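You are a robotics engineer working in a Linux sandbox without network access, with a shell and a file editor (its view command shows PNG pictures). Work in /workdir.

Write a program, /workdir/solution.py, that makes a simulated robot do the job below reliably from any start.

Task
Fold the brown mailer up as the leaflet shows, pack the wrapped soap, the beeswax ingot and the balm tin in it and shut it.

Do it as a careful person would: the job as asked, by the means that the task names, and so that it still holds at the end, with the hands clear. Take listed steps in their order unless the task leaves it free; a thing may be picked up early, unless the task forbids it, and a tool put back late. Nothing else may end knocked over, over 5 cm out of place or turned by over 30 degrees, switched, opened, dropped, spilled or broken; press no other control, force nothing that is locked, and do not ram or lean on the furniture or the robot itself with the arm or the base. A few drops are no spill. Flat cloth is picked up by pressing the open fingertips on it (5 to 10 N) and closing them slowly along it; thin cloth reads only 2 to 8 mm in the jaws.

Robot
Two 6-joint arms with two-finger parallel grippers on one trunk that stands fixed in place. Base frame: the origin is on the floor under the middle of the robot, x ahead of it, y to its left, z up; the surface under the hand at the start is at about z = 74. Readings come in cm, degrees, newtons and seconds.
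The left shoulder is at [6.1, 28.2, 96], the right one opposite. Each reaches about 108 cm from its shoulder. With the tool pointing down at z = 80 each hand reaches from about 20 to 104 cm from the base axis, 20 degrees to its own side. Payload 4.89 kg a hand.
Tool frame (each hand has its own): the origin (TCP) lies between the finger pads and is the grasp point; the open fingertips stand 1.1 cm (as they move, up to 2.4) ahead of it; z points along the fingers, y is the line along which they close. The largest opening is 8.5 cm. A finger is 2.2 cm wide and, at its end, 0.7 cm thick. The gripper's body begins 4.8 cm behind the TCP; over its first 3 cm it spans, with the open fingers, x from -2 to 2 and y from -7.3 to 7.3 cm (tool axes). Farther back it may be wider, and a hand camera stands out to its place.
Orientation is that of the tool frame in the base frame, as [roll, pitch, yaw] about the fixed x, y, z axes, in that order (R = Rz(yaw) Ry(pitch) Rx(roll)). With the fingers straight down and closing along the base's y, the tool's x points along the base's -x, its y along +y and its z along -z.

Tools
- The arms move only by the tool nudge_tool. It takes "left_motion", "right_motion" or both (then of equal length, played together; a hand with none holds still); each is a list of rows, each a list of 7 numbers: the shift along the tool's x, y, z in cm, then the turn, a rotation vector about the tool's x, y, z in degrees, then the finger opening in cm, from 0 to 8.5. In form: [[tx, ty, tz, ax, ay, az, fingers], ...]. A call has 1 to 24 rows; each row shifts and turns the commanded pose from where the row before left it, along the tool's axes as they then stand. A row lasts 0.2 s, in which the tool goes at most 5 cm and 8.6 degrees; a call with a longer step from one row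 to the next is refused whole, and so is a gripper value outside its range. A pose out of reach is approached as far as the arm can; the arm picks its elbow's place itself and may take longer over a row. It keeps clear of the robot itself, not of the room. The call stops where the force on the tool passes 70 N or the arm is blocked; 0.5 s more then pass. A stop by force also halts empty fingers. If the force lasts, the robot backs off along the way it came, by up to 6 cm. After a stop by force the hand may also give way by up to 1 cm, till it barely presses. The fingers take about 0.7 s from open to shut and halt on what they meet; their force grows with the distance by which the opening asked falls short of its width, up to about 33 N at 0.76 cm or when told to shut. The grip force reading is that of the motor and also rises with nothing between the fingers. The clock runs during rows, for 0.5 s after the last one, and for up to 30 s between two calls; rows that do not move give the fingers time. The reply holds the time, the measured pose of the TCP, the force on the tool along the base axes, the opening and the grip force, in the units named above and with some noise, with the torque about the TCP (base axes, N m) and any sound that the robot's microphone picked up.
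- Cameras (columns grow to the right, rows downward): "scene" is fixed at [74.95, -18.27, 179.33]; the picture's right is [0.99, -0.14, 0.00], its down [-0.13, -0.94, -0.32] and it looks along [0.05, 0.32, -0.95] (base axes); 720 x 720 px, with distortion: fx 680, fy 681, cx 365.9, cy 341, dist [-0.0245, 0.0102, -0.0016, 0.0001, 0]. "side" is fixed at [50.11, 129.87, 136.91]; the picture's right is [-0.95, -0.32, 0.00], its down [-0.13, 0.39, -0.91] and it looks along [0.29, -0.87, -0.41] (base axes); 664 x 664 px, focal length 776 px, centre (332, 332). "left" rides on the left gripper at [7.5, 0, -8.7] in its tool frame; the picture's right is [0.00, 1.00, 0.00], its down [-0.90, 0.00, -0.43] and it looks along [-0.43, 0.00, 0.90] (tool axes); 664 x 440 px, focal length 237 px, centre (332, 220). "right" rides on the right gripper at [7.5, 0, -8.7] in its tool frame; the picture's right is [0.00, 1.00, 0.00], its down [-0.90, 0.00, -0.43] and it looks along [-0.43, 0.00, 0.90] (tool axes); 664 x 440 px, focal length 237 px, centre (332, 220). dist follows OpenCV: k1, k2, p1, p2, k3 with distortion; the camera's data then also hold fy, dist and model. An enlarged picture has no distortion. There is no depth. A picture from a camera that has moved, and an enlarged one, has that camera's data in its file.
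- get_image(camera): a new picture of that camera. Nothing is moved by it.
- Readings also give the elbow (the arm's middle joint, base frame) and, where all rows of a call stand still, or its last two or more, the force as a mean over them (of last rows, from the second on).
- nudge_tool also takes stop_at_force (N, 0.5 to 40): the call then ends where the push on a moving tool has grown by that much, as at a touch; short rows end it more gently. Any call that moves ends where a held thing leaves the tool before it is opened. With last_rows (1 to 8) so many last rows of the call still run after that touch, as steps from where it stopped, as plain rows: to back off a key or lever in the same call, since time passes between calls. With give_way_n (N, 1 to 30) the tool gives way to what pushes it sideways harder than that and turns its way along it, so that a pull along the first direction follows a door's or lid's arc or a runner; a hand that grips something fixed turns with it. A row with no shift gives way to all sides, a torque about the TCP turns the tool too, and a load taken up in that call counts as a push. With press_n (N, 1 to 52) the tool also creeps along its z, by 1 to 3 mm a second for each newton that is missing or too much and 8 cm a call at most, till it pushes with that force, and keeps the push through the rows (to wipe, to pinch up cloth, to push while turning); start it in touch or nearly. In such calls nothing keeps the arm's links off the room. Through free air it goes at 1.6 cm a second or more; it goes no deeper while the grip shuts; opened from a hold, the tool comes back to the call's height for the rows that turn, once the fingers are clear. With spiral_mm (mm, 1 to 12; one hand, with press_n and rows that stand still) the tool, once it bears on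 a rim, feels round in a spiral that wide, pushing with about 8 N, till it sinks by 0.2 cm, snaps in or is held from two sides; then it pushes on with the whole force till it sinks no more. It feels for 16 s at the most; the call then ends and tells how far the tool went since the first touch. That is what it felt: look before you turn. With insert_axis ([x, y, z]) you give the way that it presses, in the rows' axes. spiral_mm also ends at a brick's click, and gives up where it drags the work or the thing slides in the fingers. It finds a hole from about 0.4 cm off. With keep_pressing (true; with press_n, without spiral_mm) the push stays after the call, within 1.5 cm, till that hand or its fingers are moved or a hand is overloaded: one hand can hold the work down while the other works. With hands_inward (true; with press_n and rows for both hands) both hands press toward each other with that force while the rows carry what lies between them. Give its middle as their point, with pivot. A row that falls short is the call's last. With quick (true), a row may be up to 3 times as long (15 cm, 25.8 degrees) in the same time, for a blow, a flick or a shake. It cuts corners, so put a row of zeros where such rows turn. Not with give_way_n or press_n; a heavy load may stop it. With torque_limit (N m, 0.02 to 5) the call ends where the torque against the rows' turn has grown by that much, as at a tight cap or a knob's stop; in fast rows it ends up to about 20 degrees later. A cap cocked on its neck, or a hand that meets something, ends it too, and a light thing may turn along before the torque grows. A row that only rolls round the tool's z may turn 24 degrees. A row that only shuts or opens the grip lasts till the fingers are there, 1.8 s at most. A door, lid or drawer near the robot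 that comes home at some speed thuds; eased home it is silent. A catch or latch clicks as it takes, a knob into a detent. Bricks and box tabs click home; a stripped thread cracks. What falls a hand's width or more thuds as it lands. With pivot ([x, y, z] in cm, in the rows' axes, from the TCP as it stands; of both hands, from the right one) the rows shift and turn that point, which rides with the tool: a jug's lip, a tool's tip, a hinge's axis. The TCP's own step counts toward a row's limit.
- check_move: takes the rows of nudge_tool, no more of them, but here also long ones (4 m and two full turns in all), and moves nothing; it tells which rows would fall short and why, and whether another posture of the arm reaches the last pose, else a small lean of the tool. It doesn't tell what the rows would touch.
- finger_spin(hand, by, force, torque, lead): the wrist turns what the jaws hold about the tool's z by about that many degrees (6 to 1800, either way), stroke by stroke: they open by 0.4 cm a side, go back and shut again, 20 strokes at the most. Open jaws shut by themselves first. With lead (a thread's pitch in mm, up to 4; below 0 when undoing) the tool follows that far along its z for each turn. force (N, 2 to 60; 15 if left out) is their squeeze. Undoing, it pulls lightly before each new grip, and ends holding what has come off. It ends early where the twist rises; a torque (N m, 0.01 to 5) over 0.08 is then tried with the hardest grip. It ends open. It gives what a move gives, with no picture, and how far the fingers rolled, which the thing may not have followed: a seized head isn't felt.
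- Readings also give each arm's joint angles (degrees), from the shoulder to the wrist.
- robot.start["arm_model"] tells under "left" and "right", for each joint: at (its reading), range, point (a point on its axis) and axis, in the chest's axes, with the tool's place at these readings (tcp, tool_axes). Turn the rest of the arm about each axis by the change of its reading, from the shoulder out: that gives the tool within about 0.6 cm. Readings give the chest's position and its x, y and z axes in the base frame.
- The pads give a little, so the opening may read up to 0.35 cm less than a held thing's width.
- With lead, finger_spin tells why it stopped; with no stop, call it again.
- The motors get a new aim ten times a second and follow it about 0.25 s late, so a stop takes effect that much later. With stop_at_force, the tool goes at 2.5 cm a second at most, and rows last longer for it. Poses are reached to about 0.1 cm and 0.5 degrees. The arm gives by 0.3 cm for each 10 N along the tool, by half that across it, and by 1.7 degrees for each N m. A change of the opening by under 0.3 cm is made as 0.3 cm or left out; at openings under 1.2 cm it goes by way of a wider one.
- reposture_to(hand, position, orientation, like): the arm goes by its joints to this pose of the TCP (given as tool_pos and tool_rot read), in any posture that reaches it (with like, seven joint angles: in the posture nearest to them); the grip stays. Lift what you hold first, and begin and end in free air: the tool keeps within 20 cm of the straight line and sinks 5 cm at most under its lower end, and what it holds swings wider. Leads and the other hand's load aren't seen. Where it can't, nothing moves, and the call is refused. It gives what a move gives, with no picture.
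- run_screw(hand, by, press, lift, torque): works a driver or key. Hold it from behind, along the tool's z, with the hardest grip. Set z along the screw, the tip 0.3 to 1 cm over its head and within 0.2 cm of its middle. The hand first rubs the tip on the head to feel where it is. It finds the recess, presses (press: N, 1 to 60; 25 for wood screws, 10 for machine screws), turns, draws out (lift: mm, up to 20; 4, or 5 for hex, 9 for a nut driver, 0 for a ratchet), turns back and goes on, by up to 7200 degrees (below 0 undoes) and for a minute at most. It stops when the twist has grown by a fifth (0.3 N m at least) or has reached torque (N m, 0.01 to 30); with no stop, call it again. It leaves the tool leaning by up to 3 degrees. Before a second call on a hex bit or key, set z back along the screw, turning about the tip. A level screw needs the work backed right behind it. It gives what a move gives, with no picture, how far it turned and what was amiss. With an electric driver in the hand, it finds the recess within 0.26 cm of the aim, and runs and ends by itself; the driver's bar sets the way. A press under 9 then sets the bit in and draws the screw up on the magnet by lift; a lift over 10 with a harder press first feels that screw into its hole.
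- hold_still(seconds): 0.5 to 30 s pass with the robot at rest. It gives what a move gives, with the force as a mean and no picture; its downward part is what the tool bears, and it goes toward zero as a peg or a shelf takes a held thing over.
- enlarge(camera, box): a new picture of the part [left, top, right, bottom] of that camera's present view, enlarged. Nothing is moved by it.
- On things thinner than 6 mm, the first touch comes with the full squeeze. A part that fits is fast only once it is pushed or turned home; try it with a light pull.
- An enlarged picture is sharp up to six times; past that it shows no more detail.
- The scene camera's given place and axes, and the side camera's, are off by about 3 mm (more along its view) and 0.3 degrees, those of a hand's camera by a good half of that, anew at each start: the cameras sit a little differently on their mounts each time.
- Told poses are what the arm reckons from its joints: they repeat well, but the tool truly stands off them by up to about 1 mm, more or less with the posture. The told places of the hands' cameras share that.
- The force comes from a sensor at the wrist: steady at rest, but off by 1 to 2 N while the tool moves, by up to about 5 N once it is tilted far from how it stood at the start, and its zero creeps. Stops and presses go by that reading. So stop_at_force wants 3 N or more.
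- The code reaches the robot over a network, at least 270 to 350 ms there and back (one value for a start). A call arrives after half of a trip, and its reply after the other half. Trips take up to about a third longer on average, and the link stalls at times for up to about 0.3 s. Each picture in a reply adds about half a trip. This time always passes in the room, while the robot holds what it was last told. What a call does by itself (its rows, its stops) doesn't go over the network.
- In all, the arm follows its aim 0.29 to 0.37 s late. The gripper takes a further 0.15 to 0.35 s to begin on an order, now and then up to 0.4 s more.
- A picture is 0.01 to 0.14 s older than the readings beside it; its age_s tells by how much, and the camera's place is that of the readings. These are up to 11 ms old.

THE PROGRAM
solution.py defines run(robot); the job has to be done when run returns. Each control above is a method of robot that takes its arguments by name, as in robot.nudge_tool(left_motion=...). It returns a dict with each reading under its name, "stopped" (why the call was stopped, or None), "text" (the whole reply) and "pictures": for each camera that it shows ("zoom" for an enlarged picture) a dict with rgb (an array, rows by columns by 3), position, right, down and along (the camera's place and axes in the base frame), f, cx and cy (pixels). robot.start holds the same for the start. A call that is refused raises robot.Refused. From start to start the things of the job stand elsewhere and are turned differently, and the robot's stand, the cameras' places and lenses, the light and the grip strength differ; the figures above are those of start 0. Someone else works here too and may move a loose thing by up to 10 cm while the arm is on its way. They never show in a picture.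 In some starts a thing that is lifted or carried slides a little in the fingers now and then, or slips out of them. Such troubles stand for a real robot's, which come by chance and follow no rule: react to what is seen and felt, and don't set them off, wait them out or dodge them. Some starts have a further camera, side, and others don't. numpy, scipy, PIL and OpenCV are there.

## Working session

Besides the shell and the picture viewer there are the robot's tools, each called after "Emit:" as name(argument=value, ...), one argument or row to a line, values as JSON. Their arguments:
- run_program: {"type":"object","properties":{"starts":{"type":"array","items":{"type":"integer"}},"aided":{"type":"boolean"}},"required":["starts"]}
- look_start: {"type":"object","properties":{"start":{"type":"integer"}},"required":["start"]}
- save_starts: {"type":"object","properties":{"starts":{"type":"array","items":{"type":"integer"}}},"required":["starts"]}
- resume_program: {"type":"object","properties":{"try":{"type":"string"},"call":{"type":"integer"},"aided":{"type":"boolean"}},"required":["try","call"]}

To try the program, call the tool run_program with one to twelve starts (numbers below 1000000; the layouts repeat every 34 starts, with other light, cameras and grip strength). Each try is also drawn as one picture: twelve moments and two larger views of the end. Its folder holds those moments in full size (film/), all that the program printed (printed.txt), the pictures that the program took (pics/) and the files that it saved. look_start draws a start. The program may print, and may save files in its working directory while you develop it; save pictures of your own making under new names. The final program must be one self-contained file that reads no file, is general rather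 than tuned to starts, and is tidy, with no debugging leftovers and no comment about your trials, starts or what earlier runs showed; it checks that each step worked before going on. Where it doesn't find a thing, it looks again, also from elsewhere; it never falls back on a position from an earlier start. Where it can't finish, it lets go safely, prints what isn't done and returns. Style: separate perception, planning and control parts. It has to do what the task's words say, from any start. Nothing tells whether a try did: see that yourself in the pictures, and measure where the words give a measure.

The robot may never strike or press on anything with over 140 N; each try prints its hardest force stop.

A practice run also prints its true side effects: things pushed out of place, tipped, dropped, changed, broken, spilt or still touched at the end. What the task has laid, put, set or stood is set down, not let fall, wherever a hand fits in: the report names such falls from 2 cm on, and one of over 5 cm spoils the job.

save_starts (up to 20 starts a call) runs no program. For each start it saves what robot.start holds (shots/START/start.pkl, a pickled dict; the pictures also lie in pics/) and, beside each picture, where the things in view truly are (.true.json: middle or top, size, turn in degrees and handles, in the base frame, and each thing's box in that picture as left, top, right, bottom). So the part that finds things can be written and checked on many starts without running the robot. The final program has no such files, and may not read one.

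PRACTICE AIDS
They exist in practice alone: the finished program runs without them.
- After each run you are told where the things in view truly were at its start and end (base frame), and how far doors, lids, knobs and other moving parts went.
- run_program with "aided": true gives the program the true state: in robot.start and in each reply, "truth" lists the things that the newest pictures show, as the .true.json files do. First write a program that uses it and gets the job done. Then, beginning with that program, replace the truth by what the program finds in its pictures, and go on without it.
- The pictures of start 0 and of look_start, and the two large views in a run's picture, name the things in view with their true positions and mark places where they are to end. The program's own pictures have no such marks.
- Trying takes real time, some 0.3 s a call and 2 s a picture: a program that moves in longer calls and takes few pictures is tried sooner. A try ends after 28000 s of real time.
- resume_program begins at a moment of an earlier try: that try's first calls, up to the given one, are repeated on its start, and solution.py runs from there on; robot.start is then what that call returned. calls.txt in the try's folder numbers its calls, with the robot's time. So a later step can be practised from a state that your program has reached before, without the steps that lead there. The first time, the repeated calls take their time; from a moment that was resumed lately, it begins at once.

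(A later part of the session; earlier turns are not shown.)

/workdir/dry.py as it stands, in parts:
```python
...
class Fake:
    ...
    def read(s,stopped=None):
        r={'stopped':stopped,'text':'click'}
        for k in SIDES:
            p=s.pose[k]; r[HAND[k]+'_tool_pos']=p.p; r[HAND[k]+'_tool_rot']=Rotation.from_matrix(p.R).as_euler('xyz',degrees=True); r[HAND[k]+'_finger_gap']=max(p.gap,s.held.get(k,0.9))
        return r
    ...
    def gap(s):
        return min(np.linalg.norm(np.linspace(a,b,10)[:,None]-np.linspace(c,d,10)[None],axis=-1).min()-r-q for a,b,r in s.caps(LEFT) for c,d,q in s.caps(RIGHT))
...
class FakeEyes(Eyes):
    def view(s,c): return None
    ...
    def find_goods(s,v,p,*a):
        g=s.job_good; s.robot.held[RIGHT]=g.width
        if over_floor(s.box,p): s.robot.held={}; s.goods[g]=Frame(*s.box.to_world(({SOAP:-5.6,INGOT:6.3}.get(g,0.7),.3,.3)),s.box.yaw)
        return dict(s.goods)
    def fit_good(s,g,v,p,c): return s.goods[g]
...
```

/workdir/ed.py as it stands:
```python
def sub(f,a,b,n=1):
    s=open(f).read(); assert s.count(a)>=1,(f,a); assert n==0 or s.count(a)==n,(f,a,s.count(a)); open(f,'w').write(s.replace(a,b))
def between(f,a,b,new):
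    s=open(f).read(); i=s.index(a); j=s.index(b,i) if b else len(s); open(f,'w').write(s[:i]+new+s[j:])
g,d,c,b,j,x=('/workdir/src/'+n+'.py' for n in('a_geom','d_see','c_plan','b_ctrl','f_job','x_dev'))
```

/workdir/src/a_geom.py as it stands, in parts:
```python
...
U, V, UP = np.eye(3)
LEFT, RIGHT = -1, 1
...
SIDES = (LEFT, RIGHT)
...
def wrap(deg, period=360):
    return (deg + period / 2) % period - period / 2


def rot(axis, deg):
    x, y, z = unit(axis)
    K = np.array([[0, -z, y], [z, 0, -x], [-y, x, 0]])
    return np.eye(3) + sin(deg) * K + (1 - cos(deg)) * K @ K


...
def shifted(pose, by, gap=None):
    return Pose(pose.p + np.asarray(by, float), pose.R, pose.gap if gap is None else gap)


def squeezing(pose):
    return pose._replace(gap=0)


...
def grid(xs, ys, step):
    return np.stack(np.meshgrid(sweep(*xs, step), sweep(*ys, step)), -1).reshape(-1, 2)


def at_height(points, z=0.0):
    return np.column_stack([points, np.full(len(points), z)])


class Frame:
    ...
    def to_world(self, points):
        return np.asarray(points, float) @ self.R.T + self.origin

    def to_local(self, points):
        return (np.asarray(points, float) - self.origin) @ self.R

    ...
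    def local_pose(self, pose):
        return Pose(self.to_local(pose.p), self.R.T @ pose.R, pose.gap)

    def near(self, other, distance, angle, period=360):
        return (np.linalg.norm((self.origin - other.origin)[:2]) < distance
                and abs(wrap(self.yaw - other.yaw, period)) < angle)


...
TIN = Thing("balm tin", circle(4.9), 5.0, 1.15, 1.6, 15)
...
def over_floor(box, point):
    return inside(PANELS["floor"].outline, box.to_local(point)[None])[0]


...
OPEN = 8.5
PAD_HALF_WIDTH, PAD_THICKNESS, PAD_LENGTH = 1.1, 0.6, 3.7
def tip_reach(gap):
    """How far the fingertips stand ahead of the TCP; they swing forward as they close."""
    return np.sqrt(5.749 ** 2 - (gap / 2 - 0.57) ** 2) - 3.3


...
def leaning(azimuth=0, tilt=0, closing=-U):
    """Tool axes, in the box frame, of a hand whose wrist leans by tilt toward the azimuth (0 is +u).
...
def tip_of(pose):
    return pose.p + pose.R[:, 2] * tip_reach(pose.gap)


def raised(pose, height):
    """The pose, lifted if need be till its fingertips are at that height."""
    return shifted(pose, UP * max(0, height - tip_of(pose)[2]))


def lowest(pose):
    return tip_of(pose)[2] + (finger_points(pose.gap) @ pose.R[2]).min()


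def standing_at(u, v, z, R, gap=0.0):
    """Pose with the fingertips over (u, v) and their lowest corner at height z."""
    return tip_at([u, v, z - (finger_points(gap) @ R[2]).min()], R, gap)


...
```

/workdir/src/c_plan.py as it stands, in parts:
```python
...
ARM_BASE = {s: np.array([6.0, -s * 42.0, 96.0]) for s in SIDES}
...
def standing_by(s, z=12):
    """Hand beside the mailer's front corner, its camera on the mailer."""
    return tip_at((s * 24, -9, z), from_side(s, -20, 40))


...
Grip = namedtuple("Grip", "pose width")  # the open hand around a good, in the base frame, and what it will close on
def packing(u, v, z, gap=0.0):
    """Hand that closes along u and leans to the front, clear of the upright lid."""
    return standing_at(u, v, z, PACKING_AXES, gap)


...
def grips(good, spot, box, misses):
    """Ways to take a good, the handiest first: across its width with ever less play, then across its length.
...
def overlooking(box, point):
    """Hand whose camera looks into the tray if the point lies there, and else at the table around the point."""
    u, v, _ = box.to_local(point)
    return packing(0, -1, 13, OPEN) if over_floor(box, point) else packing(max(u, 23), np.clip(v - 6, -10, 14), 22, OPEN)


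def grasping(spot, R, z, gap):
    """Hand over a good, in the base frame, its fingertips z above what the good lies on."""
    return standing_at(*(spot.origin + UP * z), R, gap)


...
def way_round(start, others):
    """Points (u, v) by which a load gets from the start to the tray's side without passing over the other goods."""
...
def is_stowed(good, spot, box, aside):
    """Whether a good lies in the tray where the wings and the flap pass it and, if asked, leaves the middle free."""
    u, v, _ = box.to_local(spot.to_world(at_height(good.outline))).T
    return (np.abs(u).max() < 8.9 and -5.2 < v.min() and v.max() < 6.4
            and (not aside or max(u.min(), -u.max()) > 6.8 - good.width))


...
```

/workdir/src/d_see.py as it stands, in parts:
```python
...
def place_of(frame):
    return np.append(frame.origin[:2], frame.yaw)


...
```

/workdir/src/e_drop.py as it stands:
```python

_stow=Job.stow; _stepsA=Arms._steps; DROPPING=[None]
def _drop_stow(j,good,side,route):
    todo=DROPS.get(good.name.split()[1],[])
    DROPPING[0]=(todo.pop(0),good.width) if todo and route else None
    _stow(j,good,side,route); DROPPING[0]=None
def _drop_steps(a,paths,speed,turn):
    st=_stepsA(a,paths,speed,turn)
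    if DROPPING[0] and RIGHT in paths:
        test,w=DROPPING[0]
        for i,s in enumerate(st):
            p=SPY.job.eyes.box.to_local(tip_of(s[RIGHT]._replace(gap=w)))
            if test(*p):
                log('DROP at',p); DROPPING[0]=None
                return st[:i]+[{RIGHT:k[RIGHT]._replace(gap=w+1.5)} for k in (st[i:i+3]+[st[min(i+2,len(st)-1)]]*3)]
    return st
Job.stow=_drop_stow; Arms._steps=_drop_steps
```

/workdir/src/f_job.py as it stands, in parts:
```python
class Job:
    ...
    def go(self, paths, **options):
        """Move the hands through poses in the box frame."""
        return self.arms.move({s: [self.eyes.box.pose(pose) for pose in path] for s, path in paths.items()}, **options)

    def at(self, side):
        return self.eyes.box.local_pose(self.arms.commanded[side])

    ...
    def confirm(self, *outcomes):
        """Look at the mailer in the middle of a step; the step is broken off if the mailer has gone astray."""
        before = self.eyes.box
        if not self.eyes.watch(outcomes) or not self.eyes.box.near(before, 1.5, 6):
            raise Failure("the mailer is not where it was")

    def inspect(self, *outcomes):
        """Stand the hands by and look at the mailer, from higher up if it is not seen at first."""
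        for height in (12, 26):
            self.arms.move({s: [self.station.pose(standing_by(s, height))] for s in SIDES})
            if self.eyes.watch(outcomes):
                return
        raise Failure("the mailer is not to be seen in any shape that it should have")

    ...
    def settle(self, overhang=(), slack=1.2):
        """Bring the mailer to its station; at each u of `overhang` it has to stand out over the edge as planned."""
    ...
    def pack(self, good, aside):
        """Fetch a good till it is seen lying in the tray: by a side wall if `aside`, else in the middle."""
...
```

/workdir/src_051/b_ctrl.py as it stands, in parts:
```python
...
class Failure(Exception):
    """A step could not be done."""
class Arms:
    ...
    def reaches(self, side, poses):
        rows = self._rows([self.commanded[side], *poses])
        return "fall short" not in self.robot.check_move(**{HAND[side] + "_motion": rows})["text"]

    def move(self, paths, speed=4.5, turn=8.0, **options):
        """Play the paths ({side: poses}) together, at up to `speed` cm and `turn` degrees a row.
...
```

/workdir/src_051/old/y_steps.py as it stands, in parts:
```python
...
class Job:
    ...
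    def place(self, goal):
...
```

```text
truly, parts that move: brown mailer front wall turns from 90 (shut) to 0 (open) degrees: 0 at the start, 0 to 0 on the way, 0 at the end; brown mailer left front ear turns from 90 (shut) to 0 (open) degrees: -0 at the start, -0 to -0 on the way, 0 at the end; brown mailer right front ear turns from 90 (shut) to 0 (open) degrees: -0 at the start, -0 to -0 on the way, 0 at the end; brown mailer left outer wall turns from 90 (shut) to 0 (open) degrees: 0 at the start, 0 to 0 on the way, 0 at the end; brown mailer left wall top turns from 90 (shut) to 0 (open) degrees: 0 at the start, 0 to 0 on the way, -0 at the end; brown mailer right outer wall turns from 90 (shut) to 0 (open) degrees: 0 at the start, 0 to 0 on the way, 0 at the end; brown mailer left inner wall turns from 90 (shut) to 0 (open) degrees: 0 at the start, 0 to 0 on the way, -0 at the end; brown mailer right wall top turns from 90 (shut) to 0 (open) degrees: 0 at the start, 0 to 0 on the way, -0 at the end
The mailer is folded, packed and shut.

start 109: the program ran to its end; ended at 167 s after 78 calls; force stops 0; side effects: none; picture: runs/055_start109/film.png
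truly, at the start (base frame, cm): brown mailer middle [78.8, 28.8, 74.1], turned -161.0 degrees; wrapped soap middle [77.1, -26.0, 75.8], turned -150.0 degrees; brown mailer inside top [79.0, 28.4, 74.3], turned -161.0 degrees; beeswax ingot middle [73.0, -18.9, 75.7], turned -150.0 degrees; balm tin middle [68.9, -11.8, 75.7], turned -150.0 degrees; brown mailer right front ear middle [63.5, 33.8, 74.1], turned to -0.0 degrees (shut 90.0, open 0.0); brown mailer right inner wall middle [58.8, 21.9, 74.1], turned to 0.0 degrees (shut 90.0, open 0.0); brown mailer right wall top middle [62.3, 23.1, 74.1], turned to 0.0 degrees (shut 90.0, open 0.0); brown mailer right outer wall middle [65.8, 24.3, 74.1], turned to -0.0 degrees (shut 90.0, open 0.0); brown mailer front wall middle [75.7, 38.1, 74.1], turned to 0.0 degrees (shut 90.0, open 0.0); order board middle [73.0, -18.9, 74.4], turned -150.0 degrees; brown mailer right back ear middle [69.8, 15.5, 74.1], turned to 0.0 degrees (shut 90.0, open 0.0); brown mailer back wall middle [82.0, 19.5, 74.1], turned to -0.0 degrees (shut 90.0, open 0.0); brown mailer right lid wing middle [74.1, 6.5, 74.1], turned to 0.0 degrees (shut 90.0, open 0.0); brown mailer left front ear middle [87.9, 42.1, 74.1], turned to -0.0 degrees (shut 90.0, open 0.0)
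truly, at the end (base frame, cm): brown mailer middle [78.8, 28.9, 74.1], turned -161.0 degrees; wrapped soap middle [69.7, 28.0, 75.2], turned -179.0 degrees; brown mailer inside top [79.0, 28.5, 74.3], turned -161.0 degrees; beeswax ingot middle [70.0, 15.6, 75.1], turned -173.0 degrees; balm tin middle [70.9, 21.4, 75.1], turned -150.0 degrees; brown mailer right front ear middle [63.5, 33.8, 74.2], turned to 0.0 degrees (shut 90.0, open 0.0); brown mailer right lid wing middle [74.0, 6.6, 74.1], turned to 0.0 degrees (shut 90.0, open 0.0); brown mailer front wall middle [75.7, 38.1, 74.2], turned to 0.0 degrees (shut 90.0, open 0.0); order board middle [73.0, -18.9, 74.4], turned -150.0 degrees; brown mailer right back ear middle [69.8, 15.5, 74.1], turned to -0.0 degrees (shut 90.0, open 0.0); brown mailer right outer wall middle [65.8, 24.4, 74.1], turned to 0.0 degrees (shut 90.0, open 0.0); brown mailer right wall top middle [62.3, 23.2, 74.2], turned to 0.1 degrees (shut 90.0, open 0.0); brown mailer right inner wall middle [58.8, 22.0, 74.2], turned to -0.0 degrees (shut 90.0, open 0.0); brown mailer left front ear middle [87.9, 42.2, 74.2], turned to -0.0 degrees (shut 90.0, open 0.0); brown mailer tuck flap middle [88.1, 1.7, 74.1], turned to -0.0 degrees (shut 90.0, open 0.0); brown mailer lid middle [85.1, 10.5, 74.1], turned to -0.0 degrees (shut 90.0, open 0.0)
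truly, parts that move: brown mailer right front ear turns from 90 (shut) to 0 (open) degrees: -0 at the start, -0 to -0 on the way, 0 at the end; brown mailer right inner wall turns from 90 (shut) to 0 (open) degrees: 0 at the start, 0 to 0 on the way, -0 at the end; brown mailer right wall top turns from 90 (shut) to 0 (open) degrees: 0 at the start, 0 to 0.1 on the way, 0.1 at the end; brown mailer right outer wall turns from 90 (shut) to 0 (open) degrees: -0 at the start, -0 to -0 on the way, 0 at the end; brown mailer front wall turns from 90 (shut) to 0 (open) degrees: 0 at the start, 0 to 0 on the way, 0 at the end; brown mailer right back ear turns from 90 (shut) to 0 (open) degrees: 0 at the start, 0 to 0 on the way, -0 at the end; brown mailer back wall turns from 90 (shut) to 0 (open) degrees: -0 at the start, -0 to -0 on the way, 0 at the end; brown mailer right lid wing turns from 90 (shut) to 0 (open) degrees: 0 at the start, 0 to 0 on the way, 0 at the end
The mailer is folded, packed and shut.

start 110: the program ran to its end; ended at 167 s after 78 calls; force stops 0; side effects: none; picture: runs/055_start110/film.png
truly, at the start (base frame, cm): brown mailer middle [76.7, 17.2, 74.1], turned -127.0 degrees; wrapped soap middle [74.6, -11.1, 75.8], turned 46.0 degrees; brown mailer inside top [77.0, 16.9, 74.3], turned -127.0 degrees; beeswax ingot middle [80.5, -16.8, 75.7], turned 46.0 degrees; balm tin middle [86.5, -22.5, 75.7], turned 46.0 degrees; brown mailer front wall middle [68.9, 23.0, 74.1], turned to 0.0 degrees (shut 90.0, open 0.0); brown mailer left front ear middle [76.7, 33.3, 74.1], turned to -0.0 degrees (shut 90.0, open 0.0); brown mailer right front ear middle [61.2, 12.7, 74.1], turned to -0.0 degrees (shut 90.0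, open 0.0); brown mailer left outer wall middle [85.0, 28.1, 74.1], turned to 0.0 degrees (shut 90.0, open 0.0); brown mailer left wall top middle [87.2, 31.1, 74.1], turned to 0.0 degrees (shut 90.0, open 0.0); brown mailer right outer wall middle [68.4, 6.2, 74.1], turned to 0.0 degrees (shut 90.0, open 0.0); brown mailer left inner wall middle [89.4, 34.1, 74.1], turned to 0.0 degrees (shut 90.0, open 0.0); brown mailer right inner wall middle [64.0, 0.2, 74.1], turned to 0.0 degrees (shut 90.0, open 0.0); brown mailer right wall top middle [66.2, 3.2, 74.1], turned to 0.0 degrees (shut 90.0, open 0.0); brown mailer back wall middle [84.6, 11.3, 74.1], turned to -0.0 degrees (shut 90.0, open 0.0); brown mailer left back ear middle [92.2, 21.6, 74.1], turned to 0.0 degrees (shut 90.0, open 0.0)
truly, at the end (base frame, cm): brown mailer middle [76.7, 17.2, 74.2], turned -127.0 degrees; wrapped soap middle [69.7, 28.1, 75.2], turned 1.0 degrees; brown mailer inside top [77.0, 17.0, 74.3], turned -127.0 degrees; beeswax ingot middle [69.7, 15.6, 75.1], turned 5.0 degrees; balm tin middle [70.8, 21.5, 75.1], turned 47.0 degrees; brown mailer right inner wall middle [64.0, 0.3, 74.2], turned to -0.0 degrees (shut 90.0, open 0.0); brown mailer right wall top middle [66.2, 3.2, 74.2], turned to -0.0 degrees (shut 90.0, open 0.0); brown mailer right outer wall middle [68.4, 6.2, 74.2], turned to 0.0 degrees (shut 90.0, open 0.0); brown mailer right front ear middle [61.2, 12.7, 74.2], turned to 0.0 degrees (shut 90.0, open 0.0); brown mailer right back ear middle [76.7, 1.1, 74.2], turned to -0.0 degrees (shut 90.0, open 0.0); brown mailer left front ear middle [76.7, 33.3, 74.2], turned to 0.0 degrees (shut 90.0, open 0.0); order board middle [80.5, -16.8, 74.4], turned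 46.0 degrees; brown mailer right lid wing middle [85.2, -3.9, 74.1], turned to 0.0 degrees (shut 90.0, open 0.0); brown mailer front wall middle [68.9, 23.1, 74.1], turned to 0.0 degrees (shut 90.0, open 0.0); brown mailer back wall middle [84.5, 11.3, 74.2], turned to -0.0 degrees (shut 90.0, open 0.0); brown mailer left outer wall middle [85.0, 28.2, 74.2], turned to 0.0 degrees (shut 90.0, open 0.0)
truly, parts that move: brown mailer front wall turns from 90 (shut) to 0 (open) degrees: 0 at the start, 0 to 0 on the way, 0 at the end; brown mailer left front ear turns from 90 (shut) to 0 (open) degrees: -0 at the start, -0 to -0 on the way, 0 at the end; brown mailer right front ear turns from 90 (shut) to 0 (open) degrees: -0 at the start, -0 to -0 on the way, 0 at the end; brown mailer left outer wall turns from 90 (shut) to 0 (open) degrees: 0 at the start, 0 to 0 on the way, 0 at the end; brown mailer left wall top turns from 90 (shut) to 0 (open) degrees: 0 at the start, 0 to 0 on the way, -0 at the end; brown mailer right outer wall turns from 90 (shut) to 0 (open) degrees: 0 at the start, 0 to 0 on the way, 0 at the end; brown mailer left inner wall turns from 90 (shut) to 0 (open) degrees: 0 at the start, 0 to 0 on the way, -0 at the end; brown mailer right inner wall turns from 90 (shut) to 0 (open) degrees: 0 at the start, 0 to 0 on the way, -0 at the end
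The mailer is folded, packed and shut.

start 111: the program ran to its end; ended at 171 s after 78 calls; force stops 0; side effects: none; picture: runs/055_start111/film.png
truly, at the start (base frame, cm): brown mailer middle [71.5, 24.1, 74.1], turned -70.0 degrees; wrapped soap middle [79.5, -29.2, 75.8], turned -159.0 degrees; brown mailer inside top [71.9, 24.3, 74.3], turned -70.0 degrees; beeswax ingot middle [76.5, -21.6, 75.7], turned -159.0 degrees; balm tin middle [73.5, -14.0, 75.7], turned -159.0 degrees; order board middle [76.5, -21.6, 74.4], turned -159.0 degrees; brown mailer left outer wall middle [66.9, 37.1, 74.1], turned to 0.0 degrees (shut 90.0, open 0.0); brown mailer left front ear middle [58.1, 33.0, 74.1], turned to -0.0 degrees (shut 90.0, open 0.0); brown mailer left wall top middle [65.7, 40.6, 74.1], turned to 0.0 degrees (shut 90.0, open 0.0); brown mailer left inner wall middle [64.4, 44.1, 74.1], turned to 0.0 degrees (shut 90.0, open 0.0); brown mailer front wall middle [62.3, 20.9, 74.1], turned to 0.0 degrees (shut 90.0, open 0.0); brown mailer left back ear middle [76.3, 39.5, 74.1], turned to 0.0 degrees (shut 90.0, open 0.0); brown mailer back wall middle [80.8, 27.4, 74.1], turned to -0.0 degrees (shut 90.0, open 0.0); brown mailer left lid wing middle [86.0, 41.7, 74.1], turned to 0.0 degrees (shut 90.0, open 0.0); brown mailer right inner wall middle [78.6, 4.2, 74.1], turned to 0.0 degrees (shut 90.0, open 0.0); brown mailer right front ear middle [66.7, 8.8, 74.1], turned to -0.0 degrees (shut 90.0, open 0.0)
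truly, at the end (base frame, cm): brown mailer middle [71.5, 24.1, 74.1], turned -70.0 degrees; wrapped soap middle [69.8, 27.8, 75.2], turned -179.0 degrees; brown mailer inside top [71.9, 24.3, 74.3], turned -70.0 degrees; beeswax ingot middle [70.0, 15.6, 75.1], turned -174.0 degrees; balm tin middle [70.9, 21.3, 75.1], turned -159.0 degrees; brown mailer left inner wall middle [64.4, 44.1, 74.1], turned to -0.0 degrees (shut 90.0, open 0.0); brown mailer left wall top middle [65.7, 40.6, 74.2], turned to -0.0 degrees (shut 90.0, open 0.0); brown mailer left outer wall middle [66.9, 37.1, 74.1], turned to 0.0 degrees (shut 90.0, open 0.0); brown mailer right front ear middle [66.7, 8.8, 74.2], turned to 0.0 degrees (shut 90.0, open 0.0); brown mailer left front ear middle [58.1, 33.0, 74.2], turned to 0.0 degrees (shut 90.0, open 0.0); brown mailer left back ear middle [76.3, 39.5, 74.1], turned to 0.0 degrees (shut 90.0, open 0.0); brown mailer right inner wall middle [78.6, 4.2, 74.2], turned to -0.0 degrees (shut 90.0, open 0.0); brown mailer right wall top middle [77.4, 7.7, 74.2], turned to -0.0 degrees (shut 90.0, open 0.0); brown mailer right outer wall middle [76.1, 11.2, 74.1], turned to 0.0 degrees (shut 90.0, open 0.0); brown mailer front wall middle [62.3, 20.9, 74.2], turned to 0.0 degrees (shut 90.0, open 0.0); order board middle [76.5, -21.6, 74.4], turned -159.0 degrees
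truly, parts that move: brown mailer left outer wall turns from 90 (shut) to 0 (open) degrees: 0 at the start, 0 to 0 on the way, 0 at the end; brown mailer left front ear turns from 90 (shut) to 0 (open) degrees: -0 at the start, -0 to -0 on the way, 0 at the end; brown mailer left wall top turns from 90 (shut) to 0 (open) degrees: 0 at the start, 0 to 0 on the way, -0 at the end; brown mailer left inner wall turns from 90 (shut) to 0 (open) degrees: 0 at the start, 0 to 0 on the way, -0 at the end; brown mailer front wall turns from 90 (shut) to 0 (open) degrees: 0 at the start, 0 to 0 on the way, 0 at the end; brown mailer left back ear turns from 90 (shut) to 0 (open) degrees: 0 at the start, 0 to 0 on the way, 0 at the end; brown mailer back wall turns from 90 (shut) to 0 (open) degrees: -0 at the start, -0 to -0 on the way, 0 at the end; brown mailer left lid wing turns from 90 (shut) to 0 (open) degrees: 0 at the start, 0 to 0 on the way, 0 at the end
The mailer is folded, packed and shut.
```

```bash
cd /workdir; for r in runs/055*; do echo "$(basename $r) seeks $(grep -c 'LOOK seek' $r/log.txt) $(grep PRINT $r/log.txt | cut -c1-80)"; grep -E "LEFT-TOOL|Error" -B1 -A2 $r/log.txt | sed 's/  */ /g' | cut -c1-150; done
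```

```text
055_start100 seeks 6 PRINT The mailer is folded, packed and shut.
055_start101 seeks 6 PRINT The mailer is folded, packed and shut.
055_start102 seeks 6 PRINT The mailer is folded, packed and shut.
055_start103 seeks 6 PRINT The mailer is folded, packed and shut.
055_start104 seeks 6 PRINT The mailer is folded, packed and shut.
055_start105 seeks 6 PRINT The mailer is folded, packed and shut.
055_start106 seeks 7 PRINT The mailer is folded, packed and shut.
055_start107 seeks 6 PRINT The mailer is folded, packed and shut.
055_start108 seeks 6 PRINT The mailer is folded, packed and shut.
055_start109 seeks 6 PRINT The mailer is folded, packed and shut.
055_start110 seeks 6 PRINT The mailer is folded, packed and shut.
055_start111 seeks 6 PRINT The mailer is folded, packed and shut.
```

```bash
cd /workdir; grep -h "LOOK" runs/055_start106/log.txt | grep -E "seek|pick" | sed 's/  */ /g' | cut -c1-150 | head -12 | grep -v fit_good | head -8; python3 - <<'E'
exec(open('/workdir/ed.py').read())
between(c,"def grips(","def overlooking(",'''def grips(good, spot, box, misses):
    """Ways to take a good, the handiest first: across its width with ever less play, then across its length.

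    Each miss moves the next of these kinds to the front. Leaning toward the shoulder lengthens the reach.
    """
    length = np.ptp(good.outline[:, 1])
    kinds = ([(0, 20, good.width, good.width + play) for play in (2.4, 1.2, 0.6)]
             + [(90, tilt, length, min(length + 2.4, OPEN)) for tilt in (20, -30)])
    headings = np.array([0, 45, -45]) if good is TIN else np.array([0, 180]) + spot.yaw - box.yaw
    axis = np.cross(UP, ARM_BASE[RIGHT] - spot.origin)
    return [Grip(grasping(spot, rot(axis, lean) @ rot(UP, box.yaw + turn) @ leaning(-90, tilt), 0, opening), width)
            for across, tilt, width, opening in np.roll(kinds, -misses, 0)
            for lean, turn in product((0, 5, 10, 15), sorted(wrap(headings + across), key=lambda turn: abs(turn - 15)))
            if abs(turn) < 140]


''')
between(c,"def grasping(","def way_round(",'''def grasping(spot, R, z, gap):
    """Hand around a good, in the base frame, drawn back along its axis till its fingertips are z above the good's foot."""
    return shifted(standing_at(*spot.origin, R, gap), R[:, 2] * z / R[2, 2])


def room(pose, obstacles):
    """How far the obstacles' points stay from the jaws and the body of a hand that comes along its axis to the pose."""
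    x, y, z = ((obstacles[obstacles[:, 2] > lowest(pose) + 0.5] - pose.p) @ pose.R).T
    blocks = (PAD_HALF_WIDTH, pose.gap / 2 + 0.8, tip_reach(pose.gap)), (2, 7.3, -2.5)
    return min(np.max([np.abs(x) - dx, np.abs(y) - dy, z - dz], 0).min() for dx, dy, dz in blocks)


def way_out(good, spot, box, obstacles):
    """The shortest shift after which a good lies free, with ample room for the handiest grip."""
    pose = grips(good, spot, box, 0)[0].pose
    raised_points = spot.to_local(obstacles[obstacles[:, 2] > spot.origin[2] + 0.5])[:, :2]

    def merit(by):
        free = (np.abs(raised_points - (by @ spot.R)[:2]) - good.outline.max(0)).max(1).min()
        return min(room(shifted(pose, by), obstacles), free, 1.5) - 0.03 * np.linalg.norm(by)

    shifts = at_height(grid((-14, 14), (-14, 14), 1))
    return max(shifts[box.to_local(spot.origin + shifts)[:, 1] > -6], key=merit)


''')
between(j,"    def pack(self","    # ---------------------------------------------------------------- closing",'''    def pack(self, good, aside):
        """Fetch a good till it is seen lying in the tray: by a side wall if `aside`, else in the middle."""
        eyes, likely, last, misses = self.eyes, self.eyes.board.origin, None, 0
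        for attempt in range(12):
            others = self.seek(good, likely)
            spot = others.pop(good)
            if is_stowed(good, spot, eyes.box, aside and attempt < 6):
                u = eyes.box.to_local(spot.origin)[0]
                s = LEFT if u < 0 else RIGHT
                self.vacant[s] = u - s * (good.width + good.top) / 2
                self.go({RIGHT: [standing_by(RIGHT)]})
                return
            misses, last = misses + 1 if last and spot.near(last, 1, 5, good.period) else 0, spot
            side = max(SIDES, key=lambda s: abs(self.vacant[s])) if aside else 0
            if self.attempt(partial(self.fetch, good, spot, others, side, misses)):
                likely = tip_of(self.arms.commanded[RIGHT])
            else:
                self.inspect()
                self.settle()
                likely = (spot.origin + eyes.box.to_world((20, 0, 0))) / 2
        raise Failure(f"the {good.name} does not come to lie in the tray")

    def seek(self, good, likely):
        """Look for a good at the likely point first, then in the tray, on the board and around the board.

        Gives the frames of all the goods that are seen along with it.
        """
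        eyes = self.eyes
        for point in (likely, eyes.box.origin, *(eyes.board.origin + (x, y, 0) for x, y in ((0, 0), (-14, 6), (14, 6), (0, -14)))):
            boxed = over_floor(eyes.box, point)
            past_wing = [packing(23, -3, 14, OPEN)] if boxed != (tip_of(self.at(RIGHT))[0] < 12) else []
            self.go({RIGHT: [raised(self.at(RIGHT), 13), *past_wing, overlooking(eyes.box, point)]})
            for look in (partial(eyes.view, "right"), partial(eyes.close_up, point)):
                goods = eyes.find_goods(look(), *((eyes.box.origin, 9, 0.5) if boxed else (point, 20, 0.2)))
                if good in goods:
                    return goods
        raise Failure(f"the {good.name} is not to be seen")

    def fetch(self, good, spot, others, side, misses):
        """Take a good into the tray or, if it is hemmed in, only move it to a better place."""
        arms, box, obstacles = self.arms, self.eyes.box, self.eyes.obstacles(others)
        ways = sorted(grips(good, spot, box, misses), key=lambda grip: -min(room(grip.pose, obstacles), 0.05))
        u, v, _ = box.to_local(spot.origin)
        boxed = over_floor(box, spot.origin)
        if boxed and room(ways[0].pose, obstacles) < 0:
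            self.push_aside(good, np.sign(u), u, v)
            return
        grip = next((grip for grip in ways if arms.reaches(RIGHT, [grasping(spot, grip.pose.R, 5, OPEN), grip.pose])), None)
        if grip is None:
            raise Failure(f"the {good.name} is out of reach")
        self.pick(good, spot, grip)
        if grip.width > good.width:
            over = grasping(spot, grip.pose.R, 0, grip.width)
            self.carry([box.local_pose(shifted(squeezing(over), way_out(good, spot, box, obstacles) + UP * 4))])
            self.set_down()
        else:
            places = [box.to_local(other.origin)[:2] for other in others.values()]
            self.stow(good, side, () if boxed else way_round((u, v), places))

    def pick(self, good, spot, grip):
        """Feel down astride a good, see that it is still there, and lift it."""
        arms, eyes, (_, R, opening) = self.arms, self.eyes, grip.pose
        arms.move({RIGHT: [grasping(spot, R, z, opening) for z in (12, 5)]})
        seen = eyes.find_goods(eyes.view("right"), spot.origin, 9, 0.5).get(good)
        if not seen or not seen.near(spot, 1.5, 10, good.period):
            raise Failure(f"the {good.name} is no longer where it was seen")
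        if good is not TIN:
            R = rot(UP, wrap(seen.yaw - spot.yaw, 180)) @ R
        arms.move({RIGHT: [grasping(seen, R, 4.5, opening)]})
        arms.move({RIGHT: [grasping(seen, R, -1.2, opening)]}, speed=0.3, stop_at_force=4)
        ground = lowest(arms.commanded[RIGHT]) - seen.origin[2]
        still = eyes.fit_good(good, eyes.view("right"), place_of(seen), 0.5)
        if ground > 1.2 or not still or not still.near(seen, 1.0, 10, good.period):
            raise Failure(f"the fingers did not get around the {good.name}")
        hold = partial(grasping, seen, R, gap=grip.width)
        arms.move({RIGHT: [hold(ground + 0.3)._replace(gap=opening)] + [squeezing(hold(ground + 0.3))] * 2})
        self.load = grip.width
        self.carry([eyes.box.local_pose(squeezing(hold(ground + 3.9)))], speed=1.5)

    def holds_load(self):
        return self.load is not None and abs(self.arms.gap(RIGHT) - self.load) < 0.45

    def carry(self, path, speed=3, **options):
        if self.holds_load():
            self.go({RIGHT: path}, speed=speed, **options)
        if not self.holds_load():
            raise Failure("the good is not in the fingers")

    def stow(self, good, side, route):
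        """Carry the load along the route and over the wall, and leave it by that side of the tray or in its middle."""
        u = side * 2.2 if side else np.clip(np.mean([*self.vacant.values()]), -2.2, 2.2)
        v, hand = 1.4 if good is TIN else 0.3, partial(carrying, good.width)
        if route:
            self.carry([hand(*point, 5) for point in route])
            self.carry([hand(19, 0, 9), hand(u, v, 9)])
            self.confirm()
        self.carry([hand(u, v, min(7.5, lowest(self.at(RIGHT))))])
        if self.set_down() < 1.4 and side:
            self.push_aside(good, side, u, v)

    def set_down(self):
        """Lower the load till it bears on something, and let it go. Gives the height at which it did."""
        for _ in range(2):
            if (height := lowest(self.at(RIGHT))) > 1.4:
                self.go({RIGHT: [shifted(self.at(RIGHT), -UP * (height + 0.6))]}, speed=0.3, stop_at_force=4)
        pose = self.at(RIGHT)
        if self.holds_load() and lowest(pose) > 4.5:
            raise Failure("the load is caught on something")
        loose, self.load = shifted(pose, UP * 0.05, min(self.load + 0.5, OPEN)), None
        self.go({RIGHT: [loose] * 2 + [shifted(loose, UP * 2.7)]}, speed=1.5)
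        return lowest(pose)

    def push_aside(self, good, s, u, v):
        """The hand has no room beside a wall, so a good that lies at (u, v) is pushed there with a fingertip."""
        start, end, v = u - s * (good.width / 2 + 1.6), s * (6.8 - good.width), v + 0.9
        self.go({RIGHT: [packing(start, v, max(3.4, lowest(self.at(RIGHT))))] * 4 + [packing(start, v, 3.4)]}, speed=1.5)
        if not self.go({RIGHT: [packing(start, v, 0.7)]}, speed=0.4, stop_at_force=6):
            self.go({RIGHT: [packing(end, v, 0.7)] * 2}, speed=0.4)
        self.go({RIGHT: [shifted(self.at(RIGHT), by) for by in ((-s * 0.6, 0, 0.2), (-s, 0, 2.4))]}, speed=1.5)

''')
E
cat > src/e_d.py <<'E'
DROPS={'soap':[lambda u,v,z:u<17],'ingot':[lambda u,v,z:u<13],'tin':[lambda u,v,z:u<10]}
E
python3 dry.py 29 16 2>&1 | tail | cut -c1-160; ./mk dev e_res.py e_drop.py e_d.py
```

```text
[16] LOOK seek<pack right | soap [33.9 -2.8] 77 err 0.2 | ingot [35.8 5.4] 77 err 0.4 | tin [37.4 13. ] 0 err 0.1 =1.00 =0.80 =0.60
[19] LOOK pick<fetch right | soap [33.7 -2.8] 77 err 0.1 | ingot [35.5 5.4] 77 err 0.3 =0.92 =0.76
[36] LOOK seek<pack right | soap [-5.6 0.2] 1 err 0.0 =0.97
[39] LOOK seek<pack right | ingot [35.7 5.4] 77 err 0.3 | tin [37.5 13. ] 0 err 0.1 =1.00 =0.63
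[42] LOOK pick<fetch right | ingot [34.6 8.3] 76 err 0.2 | tin [37.4 13.2] -0 err 0.1 =0.92 =1.00
[44] LOOK seek<pack right | ingot [34.9 8.4] 76 err 0.3 | tin [37.5 13. ] 0 err 0.1 =1.00 =0.74
[47] LOOK pick<fetch right | ingot [34.9 8. ] 76 err 0.1 | tin [37.3 13.1] 1 err 0.1 =0.95 =1.00
[64] LOOK seek<pack right | soap [-5.6 0.2] 1 err 0.0 | ingot [6.4 0.7] 6 err 0.3 =0.92 =0.97
layout 29 y0 31.5 rows 2378 calls 195
   raise_back right ['pan 47.5']
   press<raise_back right ['pan 47.5']
   raise_front right ['pan 47.4']
layout 16 y0 22.0 rows 2338 calls 195
1710 solution.py
```

Emit:
resume_program(
  try="051_start29",
  call=208,
  aided=true,
)

```text
start 29: the program ran to its end; ended at 994 s after 237 calls; force stops 0; side effects: order balm was dropped, not set down; balm tin was let fall 7 cm into its place; picture: runs/056_start29/film.png
truly, at the start (base frame, cm): brown mailer middle [75.8, 39.5, 74.1], turned -141.0 degrees; wrapped soap middle [89.3, -0.4, 75.8], turned -98.0 degrees; brown mailer inside top [76.0, 39.1, 74.3], turned -141.0 degrees; beeswax ingot middle [81.2, 0.7, 75.7], turned -98.0 degrees; balm tin middle [73.1, 1.9, 75.7], turned -98.0 degrees; brown mailer front wall middle [69.6, 47.0, 74.1], turned to 0.0 degrees (shut 90.0, open 0.0); brown mailer right front ear middle [59.7, 38.8, 74.1], turned to -0.0 degrees (shut 90.0, open 0.0); brown mailer right outer wall middle [65.1, 30.7, 74.1], turned to 0.0 degrees (shut 90.0, open 0.0); brown mailer right wall top middle [62.2, 28.4, 74.1], turned to 0.0 degrees (shut 90.0, open 0.0); brown mailer left front ear middle [79.6, 55.1, 74.1], turned to -0.0 degrees (shut 90.0, open 0.0); brown mailer right inner wall middle [59.4, 26.0, 74.1], turned to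 0.0 degrees (shut 90.0, open 0.0); brown mailer back wall middle [82.0, 31.9, 74.1], turned to -0.0 degrees (shut 90.0, open 0.0); brown mailer left outer wall middle [86.4, 48.2, 74.1], turned to 0.0 degrees (shut 90.0, open 0.0); brown mailer right back ear middle [71.9, 23.8, 74.1], turned to 0.0 degrees (shut 90.0, open 0.0); brown mailer left wall top middle [89.3, 50.5, 74.1], turned to 0.0 degrees (shut 90.0, open 0.0); order board middle [81.2, 0.7, 74.4], turned -98.0 degrees
truly, at the end (base frame, cm): brown mailer middle [69.4, 24.0, 74.1], turned -90.0 degrees; wrapped soap middle [69.6, 29.6, 75.2], turned -178.0 degrees; brown mailer inside top [69.8, 24.0, 74.3], turned -90.0 degrees; beeswax ingot middle [69.5, 17.7, 75.1], turned 176.0 degrees; balm tin middle [69.9, 21.6, 76.0], turned 109.0 degrees; brown mailer left wall top middle [69.4, 34.0, 80.9], turned to 93.0 degrees (shut 90.0, open 0.0); brown mailer left lid wing middle [75.9, 35.7, 87.3], turned to 0.0 degrees (shut 90.0, open 0.0); brown mailer left outer wall middle [69.4, 34.3, 77.6], turned to 89.6 degrees (shut 90.0, open 0.0); brown mailer left inner wall middle [69.4, 33.6, 77.6], turned to 86.4 degrees (shut 90.0, open 0.0); brown mailer left back ear middle [73.0, 34.0, 77.4], turned to 89.6 degrees (shut 90.0, open 0.0); brown mailer right lid wing middle [75.9, 12.2, 87.3], turned to -1.0 degrees (shut 90.0, open 0.0); order board middle [81.2, 0.7, 74.4], turned -98.0 degrees; brown mailer front wall middle [63.0, 24.0, 77.5], turned to 89.5 degrees (shut 90.0, open 0.0); brown mailer tuck flap middle [75.9, 24.0, 96.5], turned to 0.9 degrees (shut 90.0, open 0.0); brown mailer lid middle [75.9, 24.0, 87.2], turned to -0.0 degrees (shut 90.0, open 0.0); brown mailer right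 wall top middle [69.4, 14.0, 80.9], turned to 90.6 degrees (shut 90.0, open 0.0)
truly, parts that move: brown mailer front wall turns from 90 (shut) to 0 (open) degrees: 0 at the start, 0 to 89.5 on the way, 89.5 at the end; brown mailer right front ear turns from 90 (shut) to 0 (open) degrees: -0 at the start, -0 to 89.6 on the way, 89.6 at the end; brown mailer right outer wall turns from 90 (shut) to 0 (open) degrees: 0 at the start, 0 to 89.6 on the way, 89.6 at the end; brown mailer right wall top turns from 90 (shut) to 0 (open) degrees: 0 at the start, 0 to 90.7 on the way, 90.6 at the end; brown mailer left front ear turns from 90 (shut) to 0 (open) degrees: -0 at the start, -0 to 89.6 on the way, 89.6 at the end; brown mailer right inner wall turns from 90 (shut) to 0 (open) degrees: 0 at the start, 0 to 88.8 on the way, 88.8 at the end; brown mailer back wall turns from 90 (shut) to 0 (open) degrees: -0 at the start, -0 to 89.6 on the way, 89.6 at the end; brown mailer left outer wall turns from 90 (shut) to 0 (open) degrees: 0 at the start, 0 to 89.6 on the way, 89.6 at the end
Setback: the wrapped soap is no longer where it was seen
Setback: the good is not in the fingers
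Setback: the fingers did not get around the wrapped soap
Setback: the good is not in the fingers
Setback: the fingers did not get around the beeswax ingot
Setback: the fingers did not get around the beeswax ingot
Setback: the fingers did not get around the beeswax ingot
Setback: the fingers did not get around the beeswax ingot
Setback: the good is not in the fingers
Giving up: the balm tin is not to be seen. Not done: pack the balm tin
```

```bash
cd /workdir; sed -i 's/if t and t\[.tilt.\]>3: o+=f" TILT {t\[.tilt.\]}"/if t and t["tilt"]>3: o+=f" {G.name[-4:]}-tilt {t[\x27tilt\x27]}"/' src/x_dev.py; ./pl 056 | grep -v fit_good | tail -n +8
```

```text
PRINT Setback: the good is not in the fingers
[112] LOOK seek right | ingot [13.7 0.2] 10 err 0.3 TILT 158 | tin [22. 3.8] 1 err 0.0 =1.00 =0.96
[115] LOOK pick right | ingot [12.5 -0.4] 10 err 1.4 TILT 158 | tin [22. 3.6] -0 err 0.1 =1.00 =0.53
[117] pick TOUCH | r [12.46 -0.35 1.59] g8.53 p24
PRINT Setback: the fingers did not get around the beeswax ingot
[125] LOOK seek right | ingot [13.7 0.3] 9 err 0.4 TILT 158 | tin [22. 3.8] 1 err 0.0 =1.00 =0.92
[128] LOOK pick right | ingot [12.5 -0.4] 9 err 1.4 TILT 158 | tin [22. 3.7] -0 err 0.1 =1.00 =0.53
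[130] pick TOUCH | r [12.43 -0.32 1.61] g8.53 p24
PRINT Setback: the fingers did not get around the beeswax ingot
[138] LOOK seek right | ingot [13.7 0.3] 9 err 0.4 TILT 158 | tin [22. 3.7] 1 err 0.0 =1.00 =0.92
[141] LOOK pick right | ingot [12.4 -0.4] 9 err 1.4 TILT 158 | tin [21.9 3.7] -0 err 0.1 =1.00 =0.54
[143] pick TOUCH | r [12.38 -0.22 1.58] g8.53 p24
PRINT Setback: the fingers did not get around the beeswax ingot
[151] LOOK seek right | ingot [13.6 0.3] 9 err 0.5 TILT 159 | tin [22. 3.7] 1 err 0.0 =1.00 =0.92
[154] LOOK pick right | ingot [12.5 -0.3] 9 err 1.4 TILT 159 | tin [21.9 3.6] -0 err 0.1 =1.00 =0.55
[156] pick TOUCH | r [12.38 -0.17 1.57] g8.53 p24
PRINT Setback: the fingers did not get around the beeswax ingot
[164] LOOK seek right | ingot [13.6 0.4] 8 err 0.4 TILT 159 | tin [22. 3.7] 1 err 0.0 =1.00 =0.92
[167] LOOK pick right | ingot [13.8 0.1] 8 err 0.1 TILT 159 | tin [22. 3.8] 0 err 0.0 =1.00 =1.00
[169] pick TOUCH | r [13.57 0.12 1.72] g8.53 p20
[174] set_down TOUCH | r [23.66 12.53 2.88] g8.19 p10
[177] LOOK seek right | ingot [23.6 12.8] 9 err 0.3 TILT 180 | tin [22. 3.8] 0 err 0.1 =0.95 =1.00
[180] LOOK pick right | ingot [23.5 12.8] 9 err 0.3 TILT 180 | tin [22. 3.8] 0 err 0.1 =0.97 =1.00
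[182] pick TOUCH | r [23.56 12.93 1.29] g5.64 p22
[193] set_down TOUCH | r [2.19 0.48 1. ] g3.2 p40
[200] LOOK seek right | soap [-5.7 0.3] 3 err 0.2 | ingot [6.2 0. ] -4 err 0.1 TILT 180 =1.00 =0.88
STEP 11 pack the balm tin after call 201
[203] LOOK seek right | no ingot [6.3 0.1 1.2] TILT 180 | tin [22.1 3.8] 1 err 0.1 =1.00
[206] LOOK pick right TILT 180 | tin [22. 3.8] 0 err 0.1 =1.00
[208] pick TOUCH | r [21.94 4.04 1.28] g7.44 p26
DROP at [8.57 0.8 9.38]
PRINT Setback: the good is not in the fingers
[220] LOOK seek right | no ingot [6.3 0.1 1.2] TILT 180 | no tin [2.4 0.5 2.1] TILT 160 
[221] LOOK seek scene | ingot [6.2 0. ] -4 err 0.1 TILT 180 | no tin [2.4 0.5 2.1] TILT 160 =1.00
[223] LOOK seek right | soap [-5.7 0.3] 3 err 0.2 | ingot [6.1 0.3] -3 err 0.3 TILT 180 | no tin [2.4 0.5 2.1] TILT 160 =0.82 =1.00
[224] LOOK seek scene | no soap [-5.6 0.1 1.3] | ingot [6.2 0. ] -4 err 0.1 TILT 180 | no tin [2.4 0.5 2.1] TILT 160 =0.77
[226] LOOK seek right | no ingot [6.3 0.1 1.2] TILT 180 TILT 160 
[227] LOOK seek scene | soap [22.9 10.3] 79 err 30.3 | ingot [6.2 0. ] -4 err 0.1 TILT 180 TILT 160 =1.00 =0.28
[229] LOOK seek right | no ingot [6.3 0.1 1.2] TILT 180 | no tin [2.4 0.5 2.1] TILT 160 
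[230] LOOK seek scene | ingot [6.2 0. ] -4 err 0.1 TILT 180 | no tin [2.4 0.5 2.1] TILT 160 =1.00
[232] LOOK seek right TILT 180 TILT 160 
[233] LOOK seek scene TILT 180 TILT 160 
[235] LOOK seek right TILT 180 TILT 160 
[236] LOOK seek scene | soap [54.3 11.6] 15 err 61.0 TILT 180 TILT 160 =0.25
PRINT Giving up: the balm tin is not to be seen. Not done: pack the balm tin
```

```bash
cd /workdir; ls; wc -l src/*.py; cat mk
```

```text
clr.py
dev
dry.py
ed.py
geo.py
kin.py
lay.py
layouts.json
lg
lgs
lk.py
mk
mkres.py
mont.py
ortho.py
pics
pl
pt.py
runs
sh.py
shots
solution.py
src
src_051
start0
t1.py
t2.py
  332 src/a_geom.py
   94 src/b_ctrl.py
  307 src/c_plan.py
  348 src/d_see.py
    1 src/e_d.py
   17 src/e_drop.py
   15 src/e_lock.py
    6 src/e_pack.py
    2 src/e_res.py
  483 src/f_job.py
  126 src/x_dev.py
 1731 total
#!/bin/bash
# ./mk final | ./mk dev [extra.py ...]
cd /workdir/src; F="a_geom.py d_see.py c_plan.py b_ctrl.py f_job.py"
if [ "$1" = dev ]; then shift; F="$F x_dev.py $@"; fi
cat $F > ../solution.py; cd ..; python3 -m py_compile solution.py && rm -rf __pycache__; wc -l solution.py
```

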